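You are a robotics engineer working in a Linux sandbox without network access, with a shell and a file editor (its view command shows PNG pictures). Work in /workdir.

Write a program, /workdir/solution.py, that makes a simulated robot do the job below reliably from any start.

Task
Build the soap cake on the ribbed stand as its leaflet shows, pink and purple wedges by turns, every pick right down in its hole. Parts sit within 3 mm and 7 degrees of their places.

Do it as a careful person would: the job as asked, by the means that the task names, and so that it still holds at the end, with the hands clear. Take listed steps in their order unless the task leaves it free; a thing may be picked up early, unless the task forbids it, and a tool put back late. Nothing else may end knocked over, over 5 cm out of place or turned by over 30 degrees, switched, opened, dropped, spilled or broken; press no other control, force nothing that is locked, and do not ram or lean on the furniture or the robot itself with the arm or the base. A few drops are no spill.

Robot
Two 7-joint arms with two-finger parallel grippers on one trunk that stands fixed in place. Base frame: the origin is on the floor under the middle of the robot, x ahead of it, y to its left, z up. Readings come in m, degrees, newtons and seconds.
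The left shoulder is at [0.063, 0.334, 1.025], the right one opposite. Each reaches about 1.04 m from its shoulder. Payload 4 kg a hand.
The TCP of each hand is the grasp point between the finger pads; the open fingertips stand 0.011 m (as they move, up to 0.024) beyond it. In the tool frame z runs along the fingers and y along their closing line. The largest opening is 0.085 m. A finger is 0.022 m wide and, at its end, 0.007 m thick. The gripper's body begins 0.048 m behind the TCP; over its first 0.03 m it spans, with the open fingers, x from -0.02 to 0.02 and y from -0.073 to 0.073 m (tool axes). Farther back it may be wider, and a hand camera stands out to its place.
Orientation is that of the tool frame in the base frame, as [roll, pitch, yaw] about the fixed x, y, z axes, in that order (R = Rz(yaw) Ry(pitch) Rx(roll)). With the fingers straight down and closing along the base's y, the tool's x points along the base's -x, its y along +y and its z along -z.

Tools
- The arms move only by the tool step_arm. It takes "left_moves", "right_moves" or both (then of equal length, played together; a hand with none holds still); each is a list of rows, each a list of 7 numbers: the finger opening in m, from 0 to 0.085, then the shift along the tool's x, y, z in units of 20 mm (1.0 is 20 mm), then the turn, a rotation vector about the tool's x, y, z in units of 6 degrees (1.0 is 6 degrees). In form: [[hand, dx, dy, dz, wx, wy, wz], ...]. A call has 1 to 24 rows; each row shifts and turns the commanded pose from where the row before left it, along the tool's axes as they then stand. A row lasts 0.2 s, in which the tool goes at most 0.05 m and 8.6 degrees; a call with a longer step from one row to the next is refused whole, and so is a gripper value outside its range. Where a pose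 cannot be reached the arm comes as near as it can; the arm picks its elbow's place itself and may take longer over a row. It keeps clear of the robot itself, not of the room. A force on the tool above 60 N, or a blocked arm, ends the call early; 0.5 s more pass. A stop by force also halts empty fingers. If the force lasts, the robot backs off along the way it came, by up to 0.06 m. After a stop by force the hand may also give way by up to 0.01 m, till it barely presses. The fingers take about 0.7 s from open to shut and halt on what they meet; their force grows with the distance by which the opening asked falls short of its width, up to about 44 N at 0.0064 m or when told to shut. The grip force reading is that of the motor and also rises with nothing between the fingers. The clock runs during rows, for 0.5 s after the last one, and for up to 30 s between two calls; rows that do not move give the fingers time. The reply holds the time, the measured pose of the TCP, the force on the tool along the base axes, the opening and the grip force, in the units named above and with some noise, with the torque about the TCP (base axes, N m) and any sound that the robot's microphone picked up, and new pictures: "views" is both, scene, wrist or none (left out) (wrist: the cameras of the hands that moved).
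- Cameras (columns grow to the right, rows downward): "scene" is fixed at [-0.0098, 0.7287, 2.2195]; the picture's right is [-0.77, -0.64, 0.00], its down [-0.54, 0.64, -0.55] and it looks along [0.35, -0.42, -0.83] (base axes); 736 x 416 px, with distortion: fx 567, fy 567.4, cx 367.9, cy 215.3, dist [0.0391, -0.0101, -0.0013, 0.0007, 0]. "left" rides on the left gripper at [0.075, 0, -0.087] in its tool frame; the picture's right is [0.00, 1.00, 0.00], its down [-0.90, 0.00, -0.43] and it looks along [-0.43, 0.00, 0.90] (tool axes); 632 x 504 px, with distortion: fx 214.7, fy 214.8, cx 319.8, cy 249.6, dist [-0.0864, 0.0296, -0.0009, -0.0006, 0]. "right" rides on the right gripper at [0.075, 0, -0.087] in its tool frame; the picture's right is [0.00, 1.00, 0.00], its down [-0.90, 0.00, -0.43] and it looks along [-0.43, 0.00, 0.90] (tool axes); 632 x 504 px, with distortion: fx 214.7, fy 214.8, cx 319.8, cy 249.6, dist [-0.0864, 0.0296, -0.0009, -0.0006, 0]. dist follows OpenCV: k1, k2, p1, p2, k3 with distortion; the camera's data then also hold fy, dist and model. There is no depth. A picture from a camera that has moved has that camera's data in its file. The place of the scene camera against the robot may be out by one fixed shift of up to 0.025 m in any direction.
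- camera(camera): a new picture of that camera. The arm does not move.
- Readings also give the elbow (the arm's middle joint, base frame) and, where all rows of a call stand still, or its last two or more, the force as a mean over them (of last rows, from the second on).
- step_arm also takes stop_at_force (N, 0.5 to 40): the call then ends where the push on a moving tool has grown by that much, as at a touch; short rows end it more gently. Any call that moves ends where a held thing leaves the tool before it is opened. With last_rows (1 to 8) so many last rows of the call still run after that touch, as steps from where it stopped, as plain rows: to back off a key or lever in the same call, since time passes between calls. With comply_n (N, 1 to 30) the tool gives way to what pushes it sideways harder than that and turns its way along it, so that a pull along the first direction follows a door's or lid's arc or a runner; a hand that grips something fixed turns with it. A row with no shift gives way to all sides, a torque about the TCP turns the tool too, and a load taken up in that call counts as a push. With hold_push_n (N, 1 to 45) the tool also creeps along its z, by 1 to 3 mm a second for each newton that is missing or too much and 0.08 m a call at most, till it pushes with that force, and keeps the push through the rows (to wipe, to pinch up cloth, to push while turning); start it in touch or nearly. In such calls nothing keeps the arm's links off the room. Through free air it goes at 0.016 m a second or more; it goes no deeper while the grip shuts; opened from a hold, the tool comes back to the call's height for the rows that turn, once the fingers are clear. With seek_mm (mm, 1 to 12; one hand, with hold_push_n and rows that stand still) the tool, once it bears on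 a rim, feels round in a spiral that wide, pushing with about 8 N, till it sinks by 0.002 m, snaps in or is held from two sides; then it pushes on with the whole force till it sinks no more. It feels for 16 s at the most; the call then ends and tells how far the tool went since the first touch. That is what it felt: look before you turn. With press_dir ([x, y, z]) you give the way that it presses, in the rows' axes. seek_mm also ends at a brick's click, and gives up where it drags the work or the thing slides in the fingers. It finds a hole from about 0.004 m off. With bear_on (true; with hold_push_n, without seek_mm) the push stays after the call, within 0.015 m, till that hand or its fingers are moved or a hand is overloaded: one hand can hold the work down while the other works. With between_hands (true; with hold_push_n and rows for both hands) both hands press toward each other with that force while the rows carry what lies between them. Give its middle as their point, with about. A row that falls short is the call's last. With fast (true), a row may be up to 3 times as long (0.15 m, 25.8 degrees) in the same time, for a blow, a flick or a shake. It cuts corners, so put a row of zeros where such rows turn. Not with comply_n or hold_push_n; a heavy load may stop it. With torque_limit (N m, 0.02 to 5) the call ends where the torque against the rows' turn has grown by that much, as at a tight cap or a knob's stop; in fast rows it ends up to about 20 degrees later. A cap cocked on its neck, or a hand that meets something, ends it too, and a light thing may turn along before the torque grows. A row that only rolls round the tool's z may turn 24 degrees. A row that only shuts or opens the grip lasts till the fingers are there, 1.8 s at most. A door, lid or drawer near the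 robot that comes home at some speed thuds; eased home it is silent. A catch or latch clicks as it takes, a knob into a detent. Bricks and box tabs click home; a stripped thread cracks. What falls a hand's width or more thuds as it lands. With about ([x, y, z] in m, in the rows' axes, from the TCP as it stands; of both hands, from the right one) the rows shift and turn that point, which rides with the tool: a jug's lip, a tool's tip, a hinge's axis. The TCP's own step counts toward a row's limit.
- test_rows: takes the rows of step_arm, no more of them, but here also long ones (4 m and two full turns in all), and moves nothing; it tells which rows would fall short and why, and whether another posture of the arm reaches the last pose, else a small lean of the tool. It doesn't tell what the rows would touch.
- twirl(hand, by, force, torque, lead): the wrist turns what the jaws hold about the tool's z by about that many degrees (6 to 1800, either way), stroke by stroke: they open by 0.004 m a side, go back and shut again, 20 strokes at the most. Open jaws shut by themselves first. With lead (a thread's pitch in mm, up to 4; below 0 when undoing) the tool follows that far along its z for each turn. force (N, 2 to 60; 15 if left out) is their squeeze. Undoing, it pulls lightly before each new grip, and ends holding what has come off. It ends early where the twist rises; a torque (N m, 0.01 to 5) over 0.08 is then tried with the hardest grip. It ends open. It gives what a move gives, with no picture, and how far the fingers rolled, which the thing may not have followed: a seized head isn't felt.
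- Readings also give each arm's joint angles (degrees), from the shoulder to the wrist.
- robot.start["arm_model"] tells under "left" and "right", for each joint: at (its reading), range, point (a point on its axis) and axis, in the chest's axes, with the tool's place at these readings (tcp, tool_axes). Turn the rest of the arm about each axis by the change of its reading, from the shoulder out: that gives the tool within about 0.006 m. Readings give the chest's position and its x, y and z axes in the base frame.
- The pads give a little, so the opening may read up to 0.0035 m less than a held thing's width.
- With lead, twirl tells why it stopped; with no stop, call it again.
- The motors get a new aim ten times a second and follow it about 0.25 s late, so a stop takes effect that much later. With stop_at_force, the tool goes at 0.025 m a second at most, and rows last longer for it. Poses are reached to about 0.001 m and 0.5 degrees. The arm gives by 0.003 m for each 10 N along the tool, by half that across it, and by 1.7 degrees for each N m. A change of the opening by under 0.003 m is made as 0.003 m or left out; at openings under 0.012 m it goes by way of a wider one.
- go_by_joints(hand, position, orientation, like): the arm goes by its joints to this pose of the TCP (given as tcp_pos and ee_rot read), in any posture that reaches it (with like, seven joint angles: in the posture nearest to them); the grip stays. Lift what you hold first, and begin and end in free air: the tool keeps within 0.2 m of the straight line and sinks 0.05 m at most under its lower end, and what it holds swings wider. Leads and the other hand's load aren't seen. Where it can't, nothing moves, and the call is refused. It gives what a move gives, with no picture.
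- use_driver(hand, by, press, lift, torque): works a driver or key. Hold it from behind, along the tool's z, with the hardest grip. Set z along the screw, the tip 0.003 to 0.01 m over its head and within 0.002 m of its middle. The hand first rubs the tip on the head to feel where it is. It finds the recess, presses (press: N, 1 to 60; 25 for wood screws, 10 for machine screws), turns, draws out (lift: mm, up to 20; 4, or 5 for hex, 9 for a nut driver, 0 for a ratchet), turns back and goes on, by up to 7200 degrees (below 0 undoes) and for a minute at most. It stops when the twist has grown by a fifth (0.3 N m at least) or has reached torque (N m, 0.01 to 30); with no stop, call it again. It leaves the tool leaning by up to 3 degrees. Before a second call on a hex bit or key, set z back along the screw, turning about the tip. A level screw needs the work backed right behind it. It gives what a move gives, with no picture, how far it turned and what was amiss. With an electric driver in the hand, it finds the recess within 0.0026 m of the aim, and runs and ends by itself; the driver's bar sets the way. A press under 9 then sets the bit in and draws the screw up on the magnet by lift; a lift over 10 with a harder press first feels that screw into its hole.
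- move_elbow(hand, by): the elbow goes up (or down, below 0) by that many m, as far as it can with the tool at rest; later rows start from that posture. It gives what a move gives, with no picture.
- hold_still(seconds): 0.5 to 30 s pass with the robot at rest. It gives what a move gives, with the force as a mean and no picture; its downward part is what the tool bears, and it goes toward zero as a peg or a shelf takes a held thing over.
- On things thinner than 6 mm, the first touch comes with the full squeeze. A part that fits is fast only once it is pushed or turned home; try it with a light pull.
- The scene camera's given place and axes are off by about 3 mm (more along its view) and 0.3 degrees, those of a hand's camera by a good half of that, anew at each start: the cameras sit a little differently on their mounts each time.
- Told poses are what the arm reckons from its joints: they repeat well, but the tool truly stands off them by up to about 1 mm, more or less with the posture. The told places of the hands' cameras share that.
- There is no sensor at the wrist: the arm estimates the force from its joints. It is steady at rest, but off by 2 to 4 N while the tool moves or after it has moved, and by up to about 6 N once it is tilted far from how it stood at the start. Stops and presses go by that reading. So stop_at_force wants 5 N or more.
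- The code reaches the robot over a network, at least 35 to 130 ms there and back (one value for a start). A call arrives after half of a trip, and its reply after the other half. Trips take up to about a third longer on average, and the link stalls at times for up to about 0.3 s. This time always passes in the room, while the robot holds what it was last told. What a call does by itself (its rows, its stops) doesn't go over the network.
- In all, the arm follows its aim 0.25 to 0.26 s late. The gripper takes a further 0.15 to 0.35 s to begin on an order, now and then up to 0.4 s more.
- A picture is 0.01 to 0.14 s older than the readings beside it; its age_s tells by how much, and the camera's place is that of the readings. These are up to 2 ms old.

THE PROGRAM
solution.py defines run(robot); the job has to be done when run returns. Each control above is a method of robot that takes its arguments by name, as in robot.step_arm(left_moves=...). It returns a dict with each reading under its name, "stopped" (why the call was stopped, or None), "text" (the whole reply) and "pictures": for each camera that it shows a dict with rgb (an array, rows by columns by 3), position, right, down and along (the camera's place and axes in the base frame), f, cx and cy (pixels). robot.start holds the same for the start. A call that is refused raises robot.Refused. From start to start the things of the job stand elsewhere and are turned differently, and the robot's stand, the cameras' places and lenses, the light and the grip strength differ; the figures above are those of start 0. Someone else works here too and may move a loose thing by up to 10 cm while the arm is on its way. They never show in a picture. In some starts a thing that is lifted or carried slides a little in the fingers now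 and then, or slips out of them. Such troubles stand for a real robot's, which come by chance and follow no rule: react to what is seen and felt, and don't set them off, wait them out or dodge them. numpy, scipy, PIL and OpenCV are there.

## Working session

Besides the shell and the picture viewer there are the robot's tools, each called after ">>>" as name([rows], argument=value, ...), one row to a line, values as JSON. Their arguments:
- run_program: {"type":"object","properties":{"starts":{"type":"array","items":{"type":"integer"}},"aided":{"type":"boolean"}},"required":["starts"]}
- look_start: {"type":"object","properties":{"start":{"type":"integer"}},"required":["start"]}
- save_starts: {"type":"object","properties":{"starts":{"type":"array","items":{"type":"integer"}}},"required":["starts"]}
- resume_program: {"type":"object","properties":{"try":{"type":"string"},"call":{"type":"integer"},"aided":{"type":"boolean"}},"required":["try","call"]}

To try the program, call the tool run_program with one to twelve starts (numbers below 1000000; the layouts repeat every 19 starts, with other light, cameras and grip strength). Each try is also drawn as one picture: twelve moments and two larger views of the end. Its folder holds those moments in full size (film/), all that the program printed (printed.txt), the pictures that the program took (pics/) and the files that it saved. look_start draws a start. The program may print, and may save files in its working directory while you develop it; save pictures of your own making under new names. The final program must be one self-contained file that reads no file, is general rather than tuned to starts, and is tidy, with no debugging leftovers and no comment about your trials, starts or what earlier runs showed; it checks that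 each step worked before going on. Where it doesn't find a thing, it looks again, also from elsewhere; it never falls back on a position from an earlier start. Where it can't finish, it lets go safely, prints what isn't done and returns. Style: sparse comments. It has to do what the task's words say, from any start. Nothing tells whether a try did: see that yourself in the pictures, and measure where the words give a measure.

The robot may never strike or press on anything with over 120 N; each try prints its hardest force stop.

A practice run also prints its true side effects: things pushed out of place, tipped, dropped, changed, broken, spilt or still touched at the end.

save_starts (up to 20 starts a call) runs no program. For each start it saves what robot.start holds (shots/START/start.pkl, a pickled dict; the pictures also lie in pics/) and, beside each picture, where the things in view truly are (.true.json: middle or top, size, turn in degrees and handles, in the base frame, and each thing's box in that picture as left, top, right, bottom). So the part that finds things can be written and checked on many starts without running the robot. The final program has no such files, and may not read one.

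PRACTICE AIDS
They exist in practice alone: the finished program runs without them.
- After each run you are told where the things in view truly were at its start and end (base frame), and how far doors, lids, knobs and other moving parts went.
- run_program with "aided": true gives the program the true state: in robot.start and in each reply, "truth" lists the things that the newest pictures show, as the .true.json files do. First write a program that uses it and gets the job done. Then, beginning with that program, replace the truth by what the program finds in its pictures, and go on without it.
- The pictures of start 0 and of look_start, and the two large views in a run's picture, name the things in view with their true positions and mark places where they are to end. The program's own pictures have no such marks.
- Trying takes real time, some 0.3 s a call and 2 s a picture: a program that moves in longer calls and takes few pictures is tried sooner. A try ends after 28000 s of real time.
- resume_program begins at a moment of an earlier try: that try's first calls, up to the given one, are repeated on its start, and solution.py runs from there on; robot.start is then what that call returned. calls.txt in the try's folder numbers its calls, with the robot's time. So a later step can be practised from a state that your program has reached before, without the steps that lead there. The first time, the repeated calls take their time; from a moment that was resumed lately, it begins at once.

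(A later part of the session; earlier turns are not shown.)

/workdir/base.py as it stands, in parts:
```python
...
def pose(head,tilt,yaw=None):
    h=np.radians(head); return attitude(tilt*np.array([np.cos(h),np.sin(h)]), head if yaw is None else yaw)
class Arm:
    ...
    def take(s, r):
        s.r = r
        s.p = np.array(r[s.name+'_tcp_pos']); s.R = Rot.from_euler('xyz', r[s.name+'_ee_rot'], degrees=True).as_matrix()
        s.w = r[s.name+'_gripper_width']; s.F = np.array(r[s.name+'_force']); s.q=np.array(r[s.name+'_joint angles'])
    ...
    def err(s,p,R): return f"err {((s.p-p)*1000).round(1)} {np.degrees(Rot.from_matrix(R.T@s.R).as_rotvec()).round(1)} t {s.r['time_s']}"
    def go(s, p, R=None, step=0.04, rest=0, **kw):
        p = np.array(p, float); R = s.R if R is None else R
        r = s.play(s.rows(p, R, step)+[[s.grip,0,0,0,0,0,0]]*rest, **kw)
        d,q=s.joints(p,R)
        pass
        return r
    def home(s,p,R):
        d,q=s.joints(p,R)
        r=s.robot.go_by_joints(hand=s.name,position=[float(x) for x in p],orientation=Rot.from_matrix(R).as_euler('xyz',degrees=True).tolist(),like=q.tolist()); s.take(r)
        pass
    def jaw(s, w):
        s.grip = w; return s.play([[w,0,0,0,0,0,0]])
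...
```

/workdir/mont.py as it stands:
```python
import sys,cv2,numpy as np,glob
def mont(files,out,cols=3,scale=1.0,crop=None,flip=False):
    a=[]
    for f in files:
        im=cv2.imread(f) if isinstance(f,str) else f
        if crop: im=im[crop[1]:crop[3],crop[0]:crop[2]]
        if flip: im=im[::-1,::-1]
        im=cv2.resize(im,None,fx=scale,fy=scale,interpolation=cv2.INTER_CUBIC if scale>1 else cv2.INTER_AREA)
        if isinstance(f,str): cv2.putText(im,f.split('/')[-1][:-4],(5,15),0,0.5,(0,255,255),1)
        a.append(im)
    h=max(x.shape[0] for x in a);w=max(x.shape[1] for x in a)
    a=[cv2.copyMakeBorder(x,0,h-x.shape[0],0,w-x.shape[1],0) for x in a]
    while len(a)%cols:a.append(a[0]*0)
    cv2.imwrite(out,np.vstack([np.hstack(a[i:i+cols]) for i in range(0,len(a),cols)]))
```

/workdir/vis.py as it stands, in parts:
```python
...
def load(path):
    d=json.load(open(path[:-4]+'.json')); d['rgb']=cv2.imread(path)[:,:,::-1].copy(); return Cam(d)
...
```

View /workdir/v/a.png

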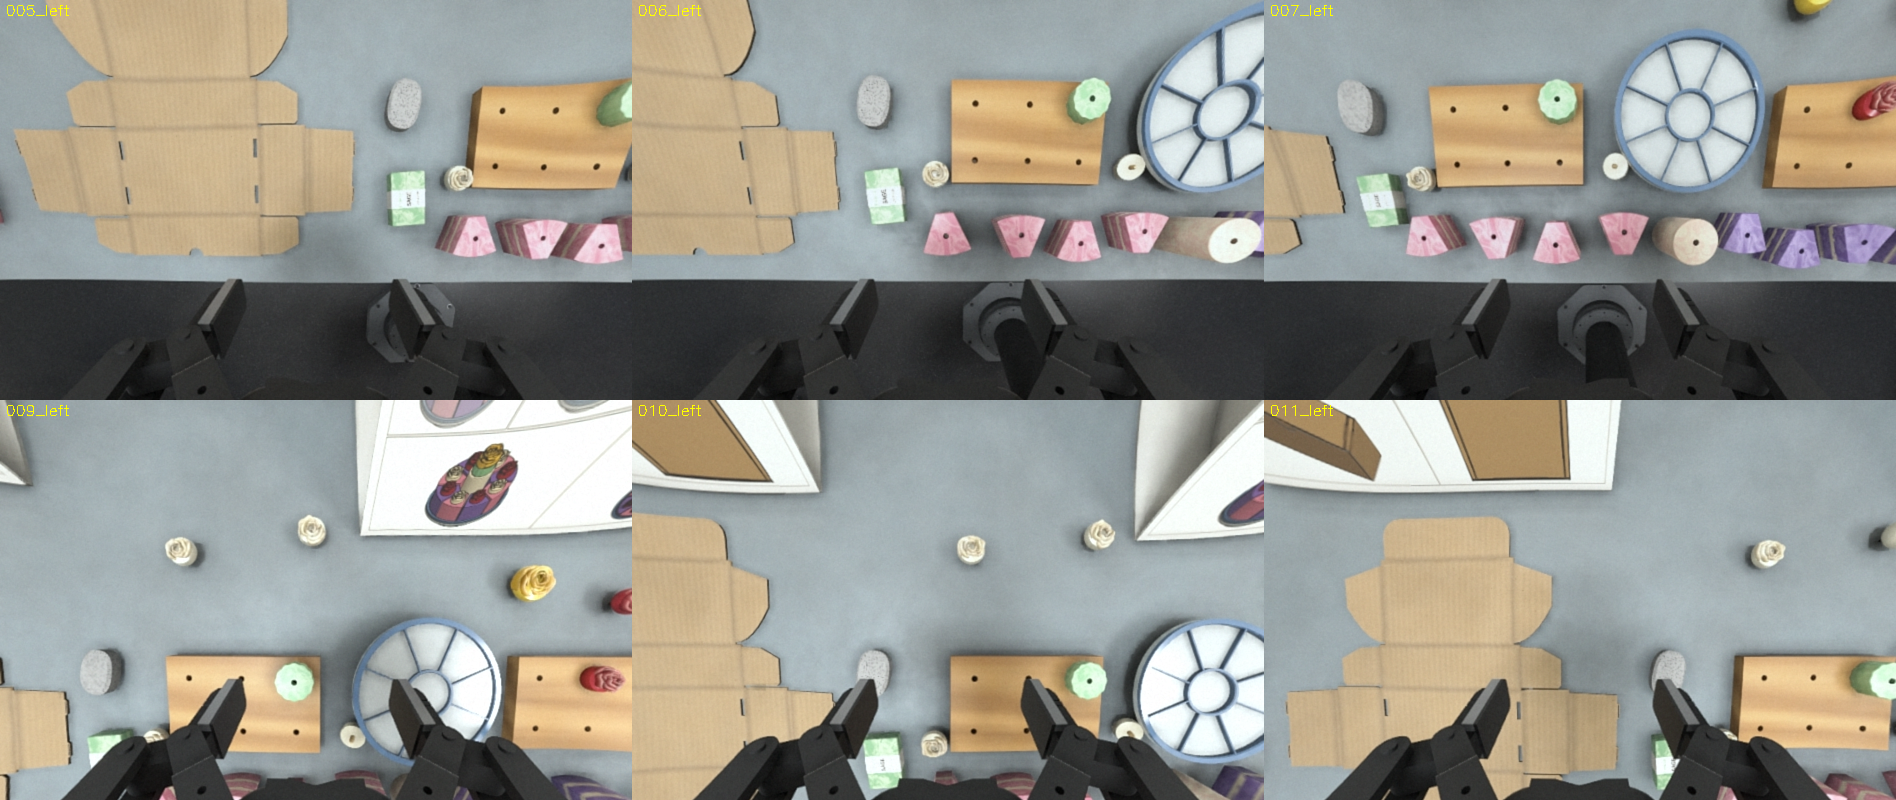

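View /workdir/v/b.png

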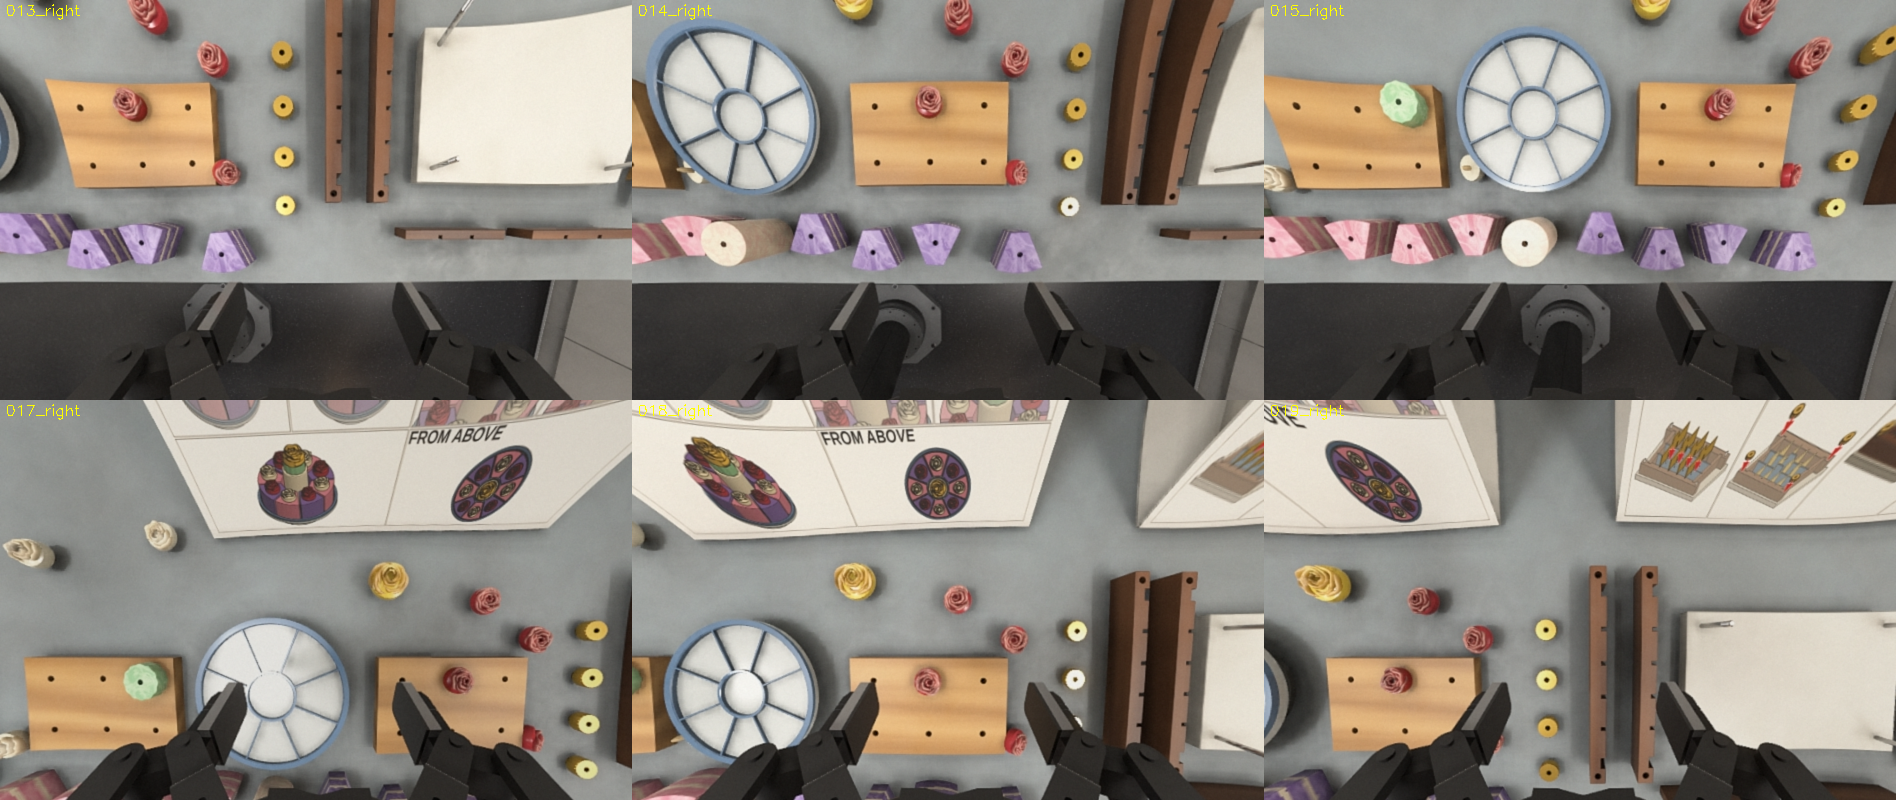

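View /workdir/start0/pics/000_scene.png

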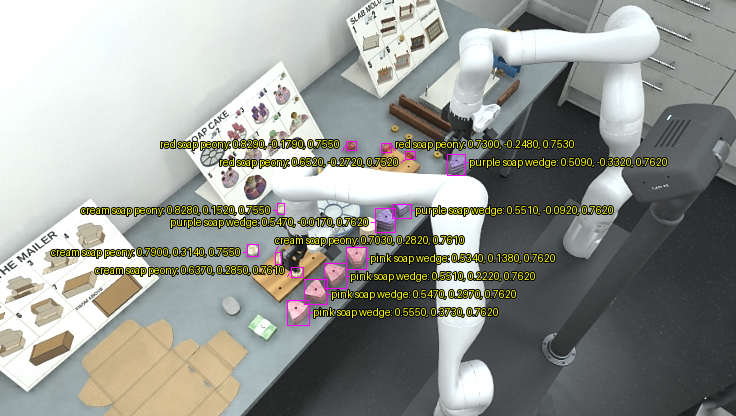

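```bash
cd /workdir && python -c "
from mont import mont
import glob,cv2
f=[]
for s in range(2,11):
    f+=[cv2.imread(f'runs/007_start{s}/pics/007_left.png'),cv2.imread(f'runs/007_start{s}/pics/015_right.png')]
mont(f,'v/a.png',3,1.0,(0,0,632,300))
"
```

```text
(no output)
```

View /workdir/v/a.png

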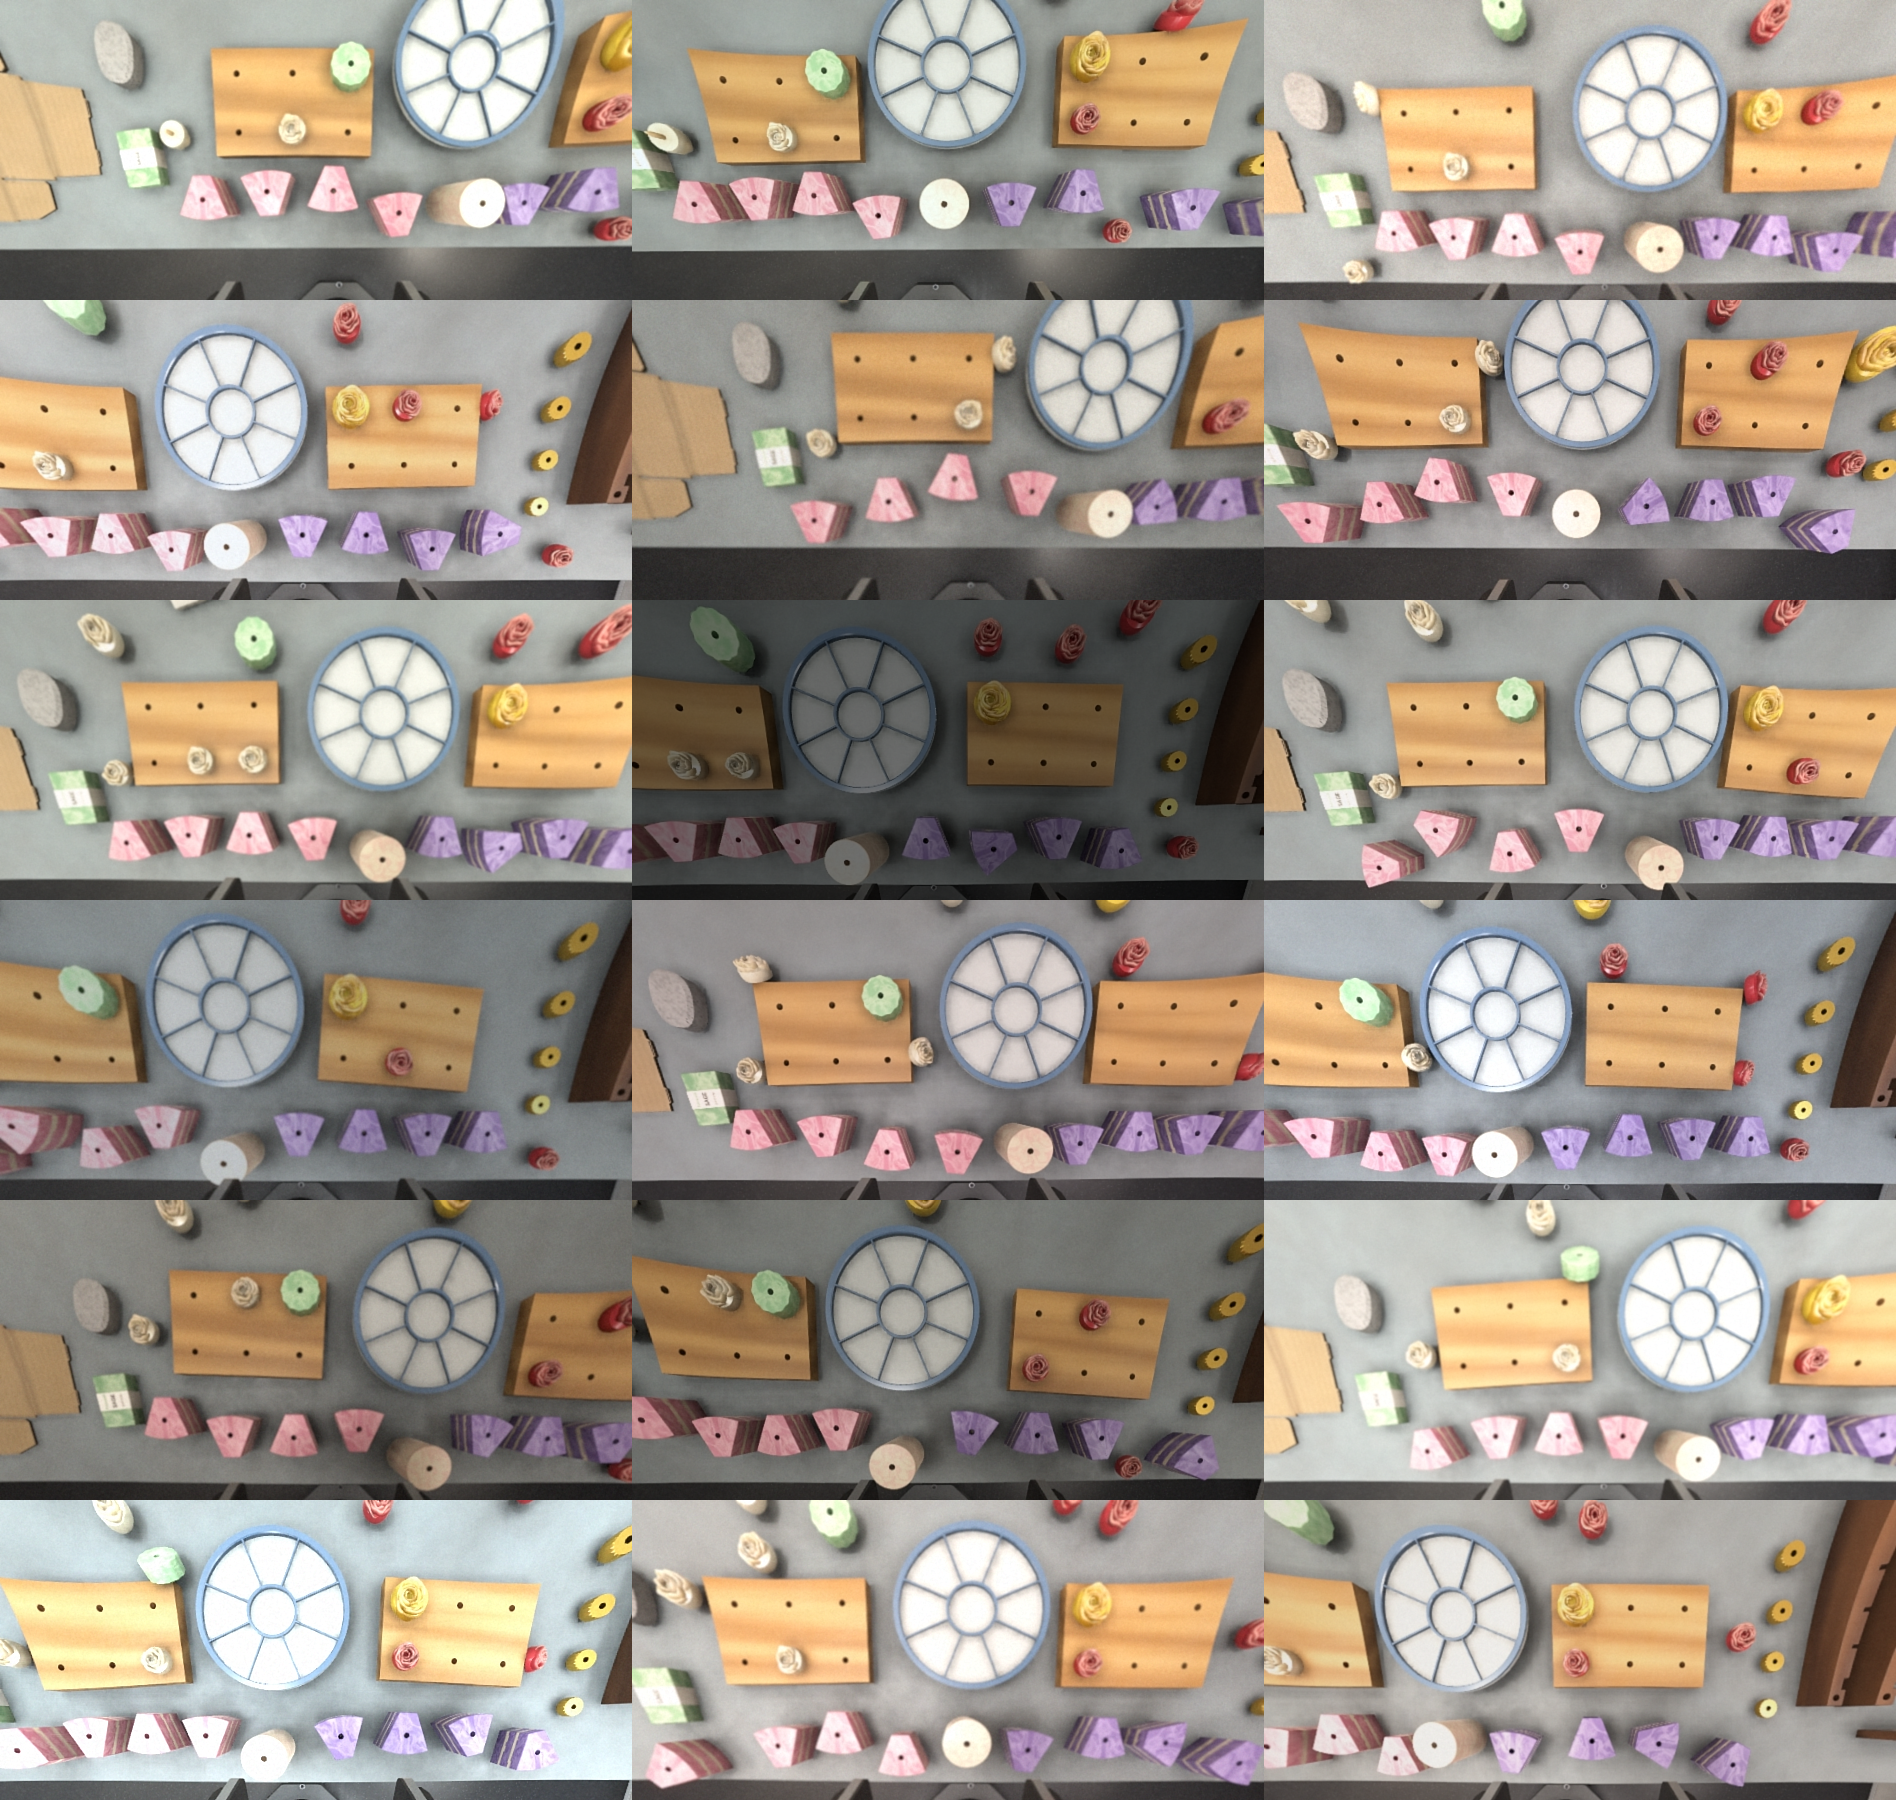

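>>> run_program(starts=[0,11,12,13,14,15,16,17,18], aided=true)

```text
start 0: the program ran to its end; ended at 40 s after 14 calls; force stops 0; side effects: none; picture: runs/008_start0/film.png
truly, at the start (base frame, m): pink soap wedge middle [0.534, 0.138, 0.762], turned -44.0 degrees; cream soap peony middle [0.828, 0.152, 0.755], turned -80.0 degrees; pink soap wedge middle [0.551, 0.222, 0.762], turned 178.0 degrees; cream soap peony middle [0.637, 0.285, 0.761], turned -23.0 degrees; pink soap wedge middle [0.547, 0.297, 0.762], turned 3.0 degrees; cream soap peony middle [0.79, 0.314, 0.755], turned -73.0 degrees; pink soap wedge middle [0.555, 0.373, 0.762], turned 176.0 degrees; cream soap peony middle [0.703, 0.282, 0.761], turned 117.0 degrees; purple soap wedge middle [0.547, -0.017, 0.762], turned -2.0 degrees; red soap peony middle [0.73, -0.248, 0.753], turned -45.0 degrees; purple soap wedge middle [0.551, -0.092, 0.762], turned 178.0 degrees; red soap peony middle [0.652, -0.272, 0.752], turned 26.0 degrees; purple soap wedge middle [0.546, -0.17, 0.762], turned 1.0 degrees; red soap peony middle [0.52, -0.252, 0.755], turned 108.0 degrees; purple soap wedge middle [0.509, -0.332, 0.762], turned 40.0 degrees; red soap peony middle [0.829, -0.179, 0.755], turned 88.0 degrees
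truly, at the end (base frame, m): pink soap wedge middle [0.534, 0.138, 0.762], turned -44.0 degrees; cream soap peony middle [0.828, 0.152, 0.755], turned -80.0 degrees; cream soap peony middle [0.637, 0.285, 0.761], turned -23.0 degrees; pink soap wedge middle [0.547, 0.297, 0.762], turned 3.0 degrees; cream soap peony middle [0.79, 0.314, 0.755], turned -73.0 degrees; pink soap wedge middle [0.555, 0.373, 0.762], turned 176.0 degrees; cream soap peony middle [0.703, 0.282, 0.761], turned 117.0 degrees; purple soap wedge middle [0.547, -0.017, 0.762], turned -2.0 degrees; red soap peony middle [0.73, -0.248, 0.753], turned -45.0 degrees; purple soap wedge middle [0.551, -0.092, 0.762], turned 178.0 degrees; red soap peony middle [0.652, -0.272, 0.752], turned 26.0 degrees; purple soap wedge middle [0.546, -0.17, 0.762], turned 1.0 degrees; red soap peony middle [0.52, -0.252, 0.755], turned 108.0 degrees; purple soap wedge middle [0.509, -0.332, 0.762], turned 40.0 degrees; red soap peony middle [0.829, -0.179, 0.755], turned 88.0 degrees; tall round soap middle [0.562, 0.053, 0.777], turned 7.0 degrees

start 11: the program ran to its end; ended at 37 s after 14 calls; force stops 0; side effects: none; picture: runs/008_start11/film.png
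truly, at the start (base frame, m): pink soap wedge middle [0.538, 0.195, 0.762], turned 98.0 degrees; cream soap peony middle [0.663, 0.456, 0.755], turned 155.0 degrees; pink soap wedge middle [0.551, 0.272, 0.762], turned 178.0 degrees; cream soap peony middle [0.639, 0.335, 0.761], turned -20.0 degrees; pink soap wedge middle [0.547, 0.347, 0.762], turned 3.0 degrees; cream soap peony middle [0.743, 0.428, 0.753], turned 37.0 degrees; pink soap wedge middle [0.556, 0.444, 0.763], turned 179.0 degrees; cream soap peony middle [0.774, 0.324, 0.755], turned 16.0 degrees; purple soap wedge middle [0.542, 0.04, 0.762], turned 6.0 degrees; red soap peony middle [0.78, -0.196, 0.755], turned -137.0 degrees; purple soap wedge middle [0.54, -0.042, 0.762], turned 179.0 degrees; red soap peony middle [0.633, -0.089, 0.761], turned -19.0 degrees; purple soap wedge middle [0.547, -0.117, 0.762], turned 3.0 degrees; red soap peony middle [0.82, -0.024, 0.755], turned 40.0 degrees; purple soap wedge middle [0.529, -0.208, 0.762], turned -171.0 degrees; red soap peony middle [0.789, -0.122, 0.755], turned 71.0 degrees
truly, at the end (base frame, m): pink soap wedge middle [0.538, 0.195, 0.762], turned 98.0 degrees; cream soap peony middle [0.663, 0.456, 0.755], turned 155.0 degrees; pink soap wedge middle [0.551, 0.272, 0.762], turned 178.0 degrees; cream soap peony middle [0.639, 0.335, 0.761], turned -20.0 degrees; pink soap wedge middle [0.547, 0.347, 0.762], turned 3.0 degrees; cream soap peony middle [0.743, 0.428, 0.753], turned 37.0 degrees; pink soap wedge middle [0.556, 0.444, 0.763], turned 179.0 degrees; cream soap peony middle [0.774, 0.324, 0.755], turned 16.0 degrees; purple soap wedge middle [0.542, 0.04, 0.762], turned 6.0 degrees; red soap peony middle [0.78, -0.196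, 0.755], turned -137.0 degrees; purple soap wedge middle [0.54, -0.042, 0.762], turned 179.0 degrees; red soap peony middle [0.633, -0.089, 0.761], turned -19.0 degrees; purple soap wedge middle [0.547, -0.117, 0.762], turned 3.0 degrees; red soap peony middle [0.82, -0.024, 0.755], turned 40.0 degrees; purple soap wedge middle [0.529, -0.208, 0.762], turned -171.0 degrees; red soap peony middle [0.789, -0.122, 0.755], turned 71.0 degrees

start 12: the program ran to its end; ended at 35 s after 14 calls; force stops 0; side effects: none; picture: runs/008_start12/film.png
truly, at the start (base frame, m): pink soap wedge middle [0.547, -0.003, 0.762], turned -2.0 degrees; cream soap peony middle [0.771, 0.044, 0.755], turned -167.0 degrees; pink soap wedge middle [0.551, 0.072, 0.762], turned 178.0 degrees; cream soap peony middle [0.632, 0.138, 0.761], turned -20.0 degrees; pink soap wedge middle [0.547, 0.147, 0.762], turned 3.0 degrees; cream soap peony middle [0.668, 0.244, 0.753], turned -110.0 degrees; pink soap wedge middle [0.539, 0.227, 0.762], turned -180.0 degrees; cream soap peony middle [0.764, 0.179, 0.755], turned -168.0 degrees; purple soap wedge middle [0.539, -0.148, 0.762], turned -8.0 degrees; red soap peony middle [0.525, -0.487, 0.755], turned -132.0 degrees; purple soap wedge middle [0.531, -0.236, 0.762], turned -180.0 degrees; red soap peony middle [0.635, -0.297, 0.761], turned -21.0 degrees; purple soap wedge middle [0.547, -0.317, 0.762], turned 3.0 degrees; red soap peony middle [0.768, -0.32, 0.755], turned -169.0 degrees; purple soap wedge middle [0.555, -0.391, 0.762], turned 179.0 degrees; red soap peony middle [0.701, -0.298, 0.761], turned 119.0 degrees
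truly, at the end (base frame, m): pink soap wedge middle [0.547, -0.003, 0.762], turned -2.0 degrees; cream soap peony middle [0.771, 0.044, 0.755], turned -167.0 degrees; pink soap wedge middle [0.551, 0.072, 0.762], turned 178.0 degrees; cream soap peony middle [0.632, 0.138, 0.761], turned -20.0 degrees; pink soap wedge middle [0.547, 0.147, 0.762], turned 3.0 degrees; cream soap peony middle [0.668, 0.244, 0.753], turned -110.0 degrees; pink soap wedge middle [0.539, 0.227, 0.762], turned -180.0 degrees; cream soap peony middle [0.764, 0.179, 0.755], turned -168.0 degrees; purple soap wedge middle [0.539, -0.148, 0.762], turned -8.0 degrees; red soap peony middle [0.525, -0.487, 0.755], turned -132.0 degrees; purple soap wedge middle [0.531, -0.236, 0.762], turned -180.0 degrees; red soap peony middle [0.635, -0.297, 0.761], turned -21.0 degrees; purple soap wedge middle [0.547, -0.317, 0.762], turned 3.0 degrees; red soap peony middle [0.768, -0.32, 0.755], turned -169.0 degrees; purple soap wedge middle [0.555, -0.391, 0.762], turned 179.0 degrees; red soap peony middle [0.701, -0.298, 0.761], turned 119.0 degrees

start 13: the program ran to its end; ended at 36 s after 14 calls; force stops 0; side effects: none; picture: runs/008_start13/film.png
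truly, at the start (base frame, m): pink soap wedge middle [0.547, 0.097, 0.762], turned -2.0 degrees; cream soap peony middle [0.641, 0.13, 0.753], turned -7.0 degrees; pink soap wedge middle [0.551, 0.172, 0.762], turned 178.0 degrees; cream soap peony middle [0.749, 0.231, 0.752], turned -97.0 degrees; pink soap wedge middle [0.557, 0.249, 0.762], turned 0.0 degrees; cream soap peony middle [0.579, 0.317, 0.755], turned -63.0 degrees; pink soap wedge middle [0.512, 0.399, 0.762], turned -173.0 degrees; cream soap peony middle [0.849, 0.236, 0.755], turned -152.0 degrees; purple soap wedge middle [0.547, -0.067, 0.762], turned -2.0 degrees; red soap peony middle [0.601, -0.127, 0.753], turned -90.0 degrees; purple soap wedge middle [0.551, -0.142, 0.762], turned 178.0 degrees; red soap peony middle [0.769, -0.295, 0.755], turned -90.0 degrees; purple soap wedge middle [0.53, -0.229, 0.762], turned -13.0 degrees; red soap peony middle [0.645, -0.314, 0.752], turned -5.0 degrees; purple soap wedge middle [0.548, -0.323, 0.762], turned 114.0 degrees; red soap peony middle [0.705, -0.205, 0.761], turned 120.0 degrees
truly, at the end (base frame, m): pink soap wedge middle [0.547, 0.097, 0.762], turned -2.0 degrees; cream soap peony middle [0.641, 0.13, 0.753], turned -7.0 degrees; pink soap wedge middle [0.551, 0.172, 0.762], turned 178.0 degrees; cream soap peony middle [0.749, 0.231, 0.752], turned -97.0 degrees; pink soap wedge middle [0.557, 0.249, 0.762], turned 0.0 degrees; cream soap peony middle [0.579, 0.317, 0.755], turned -63.0 degrees; pink soap wedge middle [0.512, 0.399, 0.762], turned -173.0 degrees; cream soap peony middle [0.849, 0.236, 0.755], turned -152.0 degrees; purple soap wedge middle [0.547, -0.067, 0.762], turned -2.0 degrees; red soap peony middle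 [0.601, -0.127, 0.753], turned -90.0 degrees; purple soap wedge middle [0.551, -0.142, 0.762], turned 178.0 degrees; red soap peony middle [0.769, -0.295, 0.755], turned -90.0 degrees; red soap peony middle [0.645, -0.314, 0.752], turned -5.0 degrees; purple soap wedge middle [0.548, -0.323, 0.762], turned 114.0 degrees; red soap peony middle [0.705, -0.205, 0.761], turned 120.0 degrees; tall round soap middle [0.537, 0.017, 0.777], turned -99.0 degrees

start 14: the program ran to its end; ended at 39 s after 14 calls; force stops 0; side effects: none; picture: runs/008_start14/film.png
truly, at the start (base frame, m): pink soap wedge middle [0.559, 0.196, 0.762], turned 2.0 degrees; cream soap peony middle [0.639, 0.269, 0.761], turned -90.0 degrees; pink soap wedge middle [0.551, 0.272, 0.762], turned 178.0 degrees; cream soap peony middle [0.743, 0.39, 0.752], turned -81.0 degrees; pink soap wedge middle [0.547, 0.347, 0.762], turned 3.0 degrees; cream soap peony middle [0.803, 0.37, 0.755], turned -144.0 degrees; pink soap wedge middle [0.541, 0.426, 0.762], turned 177.0 degrees; cream soap peony middle [0.505, 0.522, 0.755], turned -156.0 degrees; purple soap wedge middle [0.547, 0.033, 0.762], turned -2.0 degrees; red soap peony middle [0.816, -0.001, 0.755], turned 9.0 degrees; purple soap wedge middle [0.543, -0.042, 0.762], turned -180.0 degrees; red soap peony middle [0.809, -0.131, 0.755], turned 172.0 degrees; purple soap wedge middle [0.547, -0.117, 0.762], turned 3.0 degrees; red soap peony middle [0.601, -0.221, 0.755], turned -44.0 degrees; purple soap wedge middle [0.525, -0.198, 0.762], turned -166.0 degrees; red soap peony middle [0.687, -0.085, 0.761], turned 120.0 degrees
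truly, at the end (base frame, m): pink soap wedge middle [0.559, 0.196, 0.762], turned 2.0 degrees; cream soap peony middle [0.639, 0.269, 0.761], turned -90.0 degrees; pink soap wedge middle [0.551, 0.272, 0.762], turned 178.0 degrees; cream soap peony middle [0.743, 0.39, 0.752], turned -81.0 degrees; pink soap wedge middle [0.547, 0.347, 0.762], turned 3.0 degrees; cream soap peony middle [0.803, 0.37, 0.755], turned -144.0 degrees; pink soap wedge middle [0.541, 0.426, 0.762], turned 177.0 degrees; cream soap peony middle [0.505, 0.522, 0.755], turned -156.0 degrees; purple soap wedge middle [0.547, 0.033, 0.762], turned -2.0 degrees; purple soap wedge middle [0.543, -0.042, 0.762], turned -180.0 degrees; red soap peony middle [0.809, -0.131, 0.755], turned 172.0 degrees; purple soap wedge middle [0.547, -0.117, 0.762], turned 3.0 degrees; red soap peony middle [0.601, -0.221, 0.755], turned -44.0 degrees; purple soap wedge middle [0.525, -0.198, 0.762], turned -166.0 degrees; red soap peony middle [0.687, -0.085, 0.761], turned 120.0 degrees; tall round soap middle [0.537, 0.122, 0.777], turned 99.0 degrees

start 15: the program ran to its end; ended at 37 s after 14 calls; force stops 0; side effects: none; picture: runs/008_start15/film.png
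truly, at the start (base frame, m): pink soap wedge middle [0.547, 0.097, 0.762], turned -2.0 degrees; cream soap peony middle [0.65, 0.156, 0.761], turned -90.0 degrees; pink soap wedge middle [0.533, 0.172, 0.762], turned 101.0 degrees; cream soap peony middle [0.887, 0.208, 0.755], turned -49.0 degrees; pink soap wedge middle [0.547, 0.247, 0.762], turned 3.0 degrees; cream soap peony middle [0.711, 0.353, 0.755], turned 114.0 degrees; pink soap wedge middle [0.532, 0.337, 0.762], turned 171.0 degrees; cream soap peony middle [0.716, 0.222, 0.761], turned 120.0 degrees; purple soap wedge middle [0.526, -0.067, 0.762], turned 5.0 degrees; red soap peony middle [0.651, -0.13, 0.761], turned -94.0 degrees; purple soap wedge middle [0.567, -0.153, 0.762], turned -89.0 degrees; red soap peony middle [0.826, -0.153, 0.755], turned -126.0 degrees; purple soap wedge middle [0.544, -0.252, 0.762], turned -90.0 degrees; red soap peony middle [0.653, -0.336, 0.755], turned -123.0 degrees; purple soap wedge middle [0.562, -0.324, 0.762], turned 102.0 degrees; red soap peony middle [0.746, -0.249, 0.753], turned -87.0 degrees
truly, at the end (base frame, m): pink soap wedge middle [0.547, 0.097, 0.762], turned -2.0 degrees; cream soap peony middle [0.65, 0.156, 0.761], turned -90.0 degrees; pink soap wedge middle [0.533, 0.172, 0.762], turned 101.0 degrees; cream soap peony middle [0.887, 0.208, 0.755], turned -49.0 degrees; pink soap wedge middle [0.547, 0.247, 0.762], turned 3.0 degrees; cream soap peony middle [0.711, 0.353, 0.755], turned 114.0 degrees; pink soap wedge middle [0.532, 0.337, 0.762], turned 171.0 degrees; cream soap peony middle [0.716, 0.222, 0.761], turned 120.0 degrees; purple soap wedge middle [0.526, -0.067, 0.762], turned 5.0 degrees; red soap peony middle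 [0.651, -0.13, 0.761], turned -94.0 degrees; purple soap wedge middle [0.567, -0.153, 0.762], turned -89.0 degrees; red soap peony middle [0.826, -0.153, 0.755], turned -126.0 degrees; purple soap wedge middle [0.544, -0.252, 0.762], turned -90.0 degrees; red soap peony middle [0.653, -0.336, 0.755], turned -123.0 degrees; purple soap wedge middle [0.562, -0.324, 0.762], turned 102.0 degrees; red soap peony middle [0.746, -0.249, 0.753], turned -87.0 degrees

start 16: the program ran to its end; ended at 37 s after 14 calls; force stops 0; side effects: none; picture: runs/008_start16/film.png
truly, at the start (base frame, m): pink soap wedge middle [0.531, 0.147, 0.762], turned -4.0 degrees; cream soap peony middle [0.627, 0.216, 0.761], turned -89.0 degrees; pink soap wedge middle [0.551, 0.222, 0.762], turned 178.0 degrees; cream soap peony middle [0.785, 0.323, 0.755], turned -89.0 degrees; pink soap wedge middle [0.547, 0.297, 0.762], turned 3.0 degrees; cream soap peony middle [0.783, 0.24, 0.755], turned -95.0 degrees; pink soap wedge middle [0.551, 0.374, 0.762], turned -180.0 degrees; cream soap peony middle [0.729, 0.36, 0.753], turned -140.0 degrees; purple soap wedge middle [0.526, -0.012, 0.762], turned -3.0 degrees; red soap peony middle [0.7, -0.101, 0.761], turned -101.0 degrees; purple soap wedge middle [0.551, -0.092, 0.762], turned 178.0 degrees; red soap peony middle [0.747, -0.286, 0.752], turned 163.0 degrees; purple soap wedge middle [0.547, -0.167, 0.762], turned 3.0 degrees; red soap peony middle [0.675, -0.231, 0.761], turned 39.0 degrees; purple soap wedge middle [0.557, -0.256, 0.762], turned -41.0 degrees; red soap peony middle [0.782, -0.234, 0.752], turned 84.0 degrees
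truly, at the end (base frame, m): pink soap wedge middle [0.531, 0.147, 0.762], turned -4.0 degrees; cream soap peony middle [0.627, 0.216, 0.761], turned -89.0 degrees; pink soap wedge middle [0.551, 0.222, 0.762], turned 178.0 degrees; cream soap peony middle [0.785, 0.323, 0.755], turned -89.0 degrees; pink soap wedge middle [0.547, 0.297, 0.762], turned 3.0 degrees; cream soap peony middle [0.783, 0.24, 0.755], turned -95.0 degrees; pink soap wedge middle [0.551, 0.374, 0.762], turned -180.0 degrees; cream soap peony middle [0.729, 0.36, 0.753], turned -140.0 degrees; purple soap wedge middle [0.526, -0.012, 0.762], turned -3.0 degrees; red soap peony middle [0.7, -0.101, 0.761], turned -101.0 degrees; purple soap wedge middle [0.551, -0.092, 0.762], turned 178.0 degrees; red soap peony middle [0.747, -0.286, 0.752], turned 163.0 degrees; purple soap wedge middle [0.547, -0.167, 0.762], turned 3.0 degrees; red soap peony middle [0.675, -0.231, 0.761], turned 39.0 degrees; purple soap wedge middle [0.557, -0.256, 0.762], turned -41.0 degrees; red soap peony middle [0.782, -0.234, 0.752], turned 84.0 degrees

start 17: the program ran to its end; ended at 40 s after 14 calls; force stops 0; side effects: none; picture: runs/008_start17/film.png
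truly, at the start (base frame, m): pink soap wedge middle [0.583, 0.187, 0.762], turned -5.0 degrees; cream soap peony middle [0.659, 0.451, 0.753], turned -178.0 degrees; pink soap wedge middle [0.599, 0.264, 0.762], turned -178.0 degrees; cream soap peony middle [0.72, 0.454, 0.752], turned 45.0 degrees; pink soap wedge middle [0.6, 0.346, 0.762], turned 7.0 degrees; cream soap peony middle [0.916, 0.332, 0.755], turned 75.0 degrees; pink soap wedge middle [0.575, 0.432, 0.762], turned 63.0 degrees; cream soap peony middle [0.834, 0.439, 0.755], turned 9.0 degrees; purple soap wedge middle [0.597, 0.033, 0.762], turned -2.0 degrees; red soap peony middle [0.689, -0.039, 0.761], turned -90.0 degrees; purple soap wedge middle [0.587, -0.042, 0.762], turned -180.0 degrees; red soap peony middle [0.689, -0.105, 0.761], turned -20.0 degrees; purple soap wedge middle [0.578, -0.16, 0.762], turned -11.0 degrees; red soap peony middle [0.728, -0.211, 0.753], turned 69.0 degrees; purple soap wedge middle [0.576, -0.274, 0.763], turned 84.0 degrees; red soap peony middle [0.811, -0.079, 0.755], turned 88.0 degrees
truly, at the end (base frame, m): pink soap wedge middle [0.583, 0.187, 0.762], turned -5.0 degrees; cream soap peony middle [0.659, 0.451, 0.753], turned -178.0 degrees; pink soap wedge middle [0.599, 0.264, 0.762], turned -178.0 degrees; cream soap peony middle [0.72, 0.454, 0.752], turned 45.0 degrees; pink soap wedge middle [0.6, 0.346, 0.762], turned 7.0 degrees; cream soap peony middle [0.916, 0.332, 0.755], turned 75.0 degrees; pink soap wedge middle [0.575, 0.432, 0.762], turned 63.0 degrees; cream soap peony middle [0.834, 0.439, 0.755], turned 9.0 degrees; purple soap wedge middle [0.597, 0.033, 0.762], turned -2.0 degrees; red soap peony middle [0.689, -0.039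, 0.761], turned -90.0 degrees; purple soap wedge middle [0.587, -0.042, 0.762], turned -180.0 degrees; red soap peony middle [0.689, -0.105, 0.761], turned -20.0 degrees; purple soap wedge middle [0.578, -0.16, 0.762], turned -11.0 degrees; red soap peony middle [0.728, -0.211, 0.753], turned 69.0 degrees; purple soap wedge middle [0.576, -0.274, 0.763], turned 84.0 degrees; red soap peony middle [0.811, -0.079, 0.755], turned 88.0 degrees

start 18: the program ran to its end; ended at 38 s after 14 calls; force stops 0; side effects: none; picture: runs/008_start18/film.png
truly, at the start (base frame, m): pink soap wedge middle [0.547, 0.147, 0.762], turned -2.0 degrees; cream soap peony middle [0.798, 0.311, 0.755], turned -101.0 degrees; pink soap wedge middle [0.551, 0.222, 0.762], turned 178.0 degrees; cream soap peony middle [0.824, 0.243, 0.755], turned 129.0 degrees; pink soap wedge middle [0.548, 0.308, 0.762], turned -1.0 degrees; cream soap peony middle [0.751, 0.41, 0.755], turned 3.0 degrees; pink soap wedge middle [0.534, 0.39, 0.763], turned 162.0 degrees; cream soap peony middle [0.705, 0.285, 0.761], turned 120.0 degrees; purple soap wedge middle [0.538, -0.014, 0.762], turned 6.0 degrees; red soap peony middle [0.817, -0.013, 0.755], turned -154.0 degrees; purple soap wedge middle [0.551, -0.092, 0.762], turned 178.0 degrees; red soap peony middle [0.601, -0.149, 0.752], turned -100.0 degrees; purple soap wedge middle [0.547, -0.167, 0.762], turned 3.0 degrees; red soap peony middle [0.527, -0.351, 0.755], turned -64.0 degrees; purple soap wedge middle [0.549, -0.251, 0.762], turned 146.0 degrees; red soap peony middle [0.852, -0.127, 0.755], turned -20.0 degrees
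truly, at the end (base frame, m): pink soap wedge middle [0.547, 0.147, 0.762], turned -2.0 degrees; cream soap peony middle [0.798, 0.311, 0.755], turned -101.0 degrees; pink soap wedge middle [0.551, 0.222, 0.762], turned 178.0 degrees; cream soap peony middle [0.824, 0.243, 0.755], turned 129.0 degrees; pink soap wedge middle [0.548, 0.308, 0.762], turned -1.0 degrees; cream soap peony middle [0.751, 0.41, 0.755], turned 3.0 degrees; pink soap wedge middle [0.534, 0.39, 0.763], turned 162.0 degrees; cream soap peony middle [0.705, 0.285, 0.761], turned 120.0 degrees; purple soap wedge middle [0.538, -0.014, 0.762], turned 6.0 degrees; red soap peony middle [0.817, -0.013, 0.755], turned -154.0 degrees; purple soap wedge middle [0.551, -0.092, 0.762], turned 178.0 degrees; red soap peony middle [0.601, -0.149, 0.752], turned -100.0 degrees; purple soap wedge middle [0.547, -0.167, 0.762], turned 3.0 degrees; red soap peony middle [0.527, -0.351, 0.755], turned -64.0 degrees; purple soap wedge middle [0.549, -0.251, 0.762], turned 146.0 degrees; red soap peony middle [0.852, -0.127, 0.755], turned -20.0 degrees
```

```bash
cd /workdir && cat > data.py <<'E'
import pickle,glob,numpy as np
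def survey(s):
    f=glob.glob(f'runs/00[78]_start{s}/log.pkl')[0]
    return pickle.load(open(f,'rb'))
def truth(s):
    out={}
    for e in survey(s):
        for t in e['truth'] or []:
            key=(t['name'],tuple(np.round(t.get('middle',t.get('top')),2)))
            out[key]=t
    return list(out.values())
E
python -c "
from data import *
L=survey(9)
print(L[4]['truth'][0]); print({k:(v if k!='rgb' else 0) for k,v in L[4]['pic'].items()})
print([t for t in truth(9) if 'peony' in t['name'] and t.get('tilted',0)][:1])
for s in range(19):
    T=truth(s)
    print(s,len(T),[(t['name'][:6],t['middle'],[v for k,v in t.items() if 'turn' in k or 'tilt' in k]) for t in T if not any(w in t['name'] for w in ('wedge','cream','red'))])
"
```

```text
{'name': 'pink soap wedge', 'centre': [0.547, 0.047, 0.762], 'size': [0.05, 0.058, 0.045], 'yaw': -2.0, 'tilt': 0, 'foot_top_z': [0.74, 0.785]}
{'position': array([0.5811, 0.0921, 1.0332]), 'right': array([-9.0e-04, -1.0e+00,  5.2e-03]), 'down': array([-0.9832,  0.0018,  0.1824]), 'along': array([-0.1824, -0.005 , -0.9832]), 'f': 214.7, 'cx': 319.8, 'cy': 249.6, 'fy': 214.8, 'dist': array([-0.0864,  0.0296, -0.0009, -0.0006,  0.    ]), 'model': 'radial', 'age_s': 0.034, 'rgb': 0}Traceback (most recent call last):
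  File "<string>", line 5, in <module>
    print([t for t in truth(9) if 'peony' in t['name'] and t.get('tilted',0)][:1])
                      ~~~~~^^^
  File "/workdir/data.py", line 9, in truth
    key=(t['name'],tuple(np.round(t.get('middle',t.get('top')),2)))
                         ~~~~~~~~^^^^^^^^^^^^^^^^^^^^^^^^^^^^^^^^
    return _wrapfunc(a, 'round', decimals=decimals, out=out)
    return _wrapit(obj, method, *args, **kwds)
    result = getattr(arr, method)(*args, **kwds)
TypeError: unsupported operand type(s) for *: 'NoneType' and 'float'
```

```bash
cd /workdir && sed -i "s/t.get('middle',t.get('top'))/t['centre']/" data.py && python -c "
from data import *
for s in range(19):
    T=truth(s)
    print(s,len(T),[(t['name'][:6],*t['centre'],t['yaw'],t['tilt']) for t in T if not any(w in t['name'] for w in ('wedge','cream','red'))])
seen=set()
for s in range(19):
  for t in truth(s):
    k=(t['name'],t['tilt']//10)
    if k not in seen and 'wedge' not in k[0]: seen.add(k); print(t)
"
```

```text
0 17 [('tall r', 0.562, 0.053, 0.777, 7.0, 0)]
1 16 []
2 16 []
3 16 []
4 16 []
5 16 []
6 17 [('tall r', 0.52, 0.009, 0.777, -90.0, 0)]
7 17 [('tall r', 0.534, 0.007, 0.777, -87.0, 0)]
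8 16 []
9 16 []
10 16 []
11 16 []
12 16 []
13 16 []
14 17 [('tall r', 0.537, 0.122, 0.777, 99.0, 0)]
15 16 []
16 16 []
17 16 []
18 16 []
{'name': 'cream soap peony', 'centre': [0.828, 0.152, 0.755], 'size': [0.033, 0.033, 0.03], 'yaw': -80.0, 'tilt': 0, 'foot_top_z': [0.74, 0.77]}
{'name': 'red soap peony', 'centre': [0.73, -0.248, 0.753], 'size': [0.033, 0.033, 0.03], 'yaw': -45.0, 'tilt': 42, 'foot_top_z': [0.726, 0.779]}
{'name': 'red soap peony', 'centre': [0.52, -0.252, 0.755], 'size': [0.033, 0.033, 0.03], 'yaw': 108.0, 'tilt': 0, 'foot_top_z': [0.74, 0.77]}
{'name': 'tall round soap', 'centre': [0.562, 0.053, 0.777], 'size': [0.05, 0.05, 0.075], 'yaw': 7.0, 'tilt': 0, 'foot_top_z': [0.74, 0.815]}
{'name': 'cream soap peony', 'centre': [0.634, 0.049, 0.757], 'size': [0.033, 0.033, 0.03], 'yaw': -42.0, 'tilt': 160, 'foot_top_z': [0.736, 0.778]}
{'name': 'cream soap peony', 'centre': [0.673, 0.269, 0.755], 'size': [0.033, 0.033, 0.03], 'yaw': 56.0, 'tilt': 180, 'foot_top_z': [0.74, 0.77]}
{'name': 'cream soap peony', 'centre': [0.716, 0.353, 0.753], 'size': [0.033, 0.033, 0.03], 'yaw': 152.0, 'tilt': 42, 'foot_top_z': [0.726, 0.779]}
```

```bash
cd /workdir && cat > ex2.py <<'E'
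def run(robot):
    L, R = Arm(robot,'left'), Arm(robot,'right')
    L.home([0.5,0.48,0.98],pose(0,15)); R.home([0.5,-0.48,0.98],pose(0,15))
    G=pose(0,0,-90)
    L.grip=0.05
    L.go([0.673,0.269,0.86],G,rest=1,views='wrist')
    L.go([0.673,0.269,0.80],G,rest=1);L.go([0.673,0.269,0.77],G,step=0.01,rest=2,views='wrist'); print(L.err(np.array([0.673,0.269,0.77]),G),L.F)
    L.jaw(0.0); print('w',L.w)
    L.go([0.673,0.269,0.90],G,rest=1,views='wrist')
    A=pose(-90,90,-90); m=np.array([0.55,0,0.98])
    L.go([0.55,0.2,1.0],pose(-90,45,-90)); L.go(m+[0,0.017,0],A,rest=2,views='wrist'); print('L',L.q,L.err(m+[0,0.017,0],A))
    B=pose(90,90,0); R.grip=0.055
    R.go([0.55,-0.25,1.0],pose(90,45,0)); 
    for d in (0.12,0.08,0.05,0.03,0.017):
        p=m+[0,-d,0]
        try:
            r=R.go(p,B,step=0.02,rest=2,views='wrist' if d in(0.08,0.017) else 'none'); print(d,'R',R.q,R.err(p,B),R.F)
        except robot.Refused as e: print('refused',d,e); return
    print(r['text'][-600:])
    R.jaw(0.0); print('w',R.w,R.F,R.r['left_force'])
    robot.camera(camera='left');robot.camera(camera='scene')
    L.take(R.r);L.jaw(0.05); L.go(m+[0,0.12,0],A,step=0.02,rest=2,views='wrist')
    r=R.go(R.p,B,rest=2,views='wrist'); print('w',R.w)
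E
cat base.py ex2.py > solution.py
```

```text
(no output)
```

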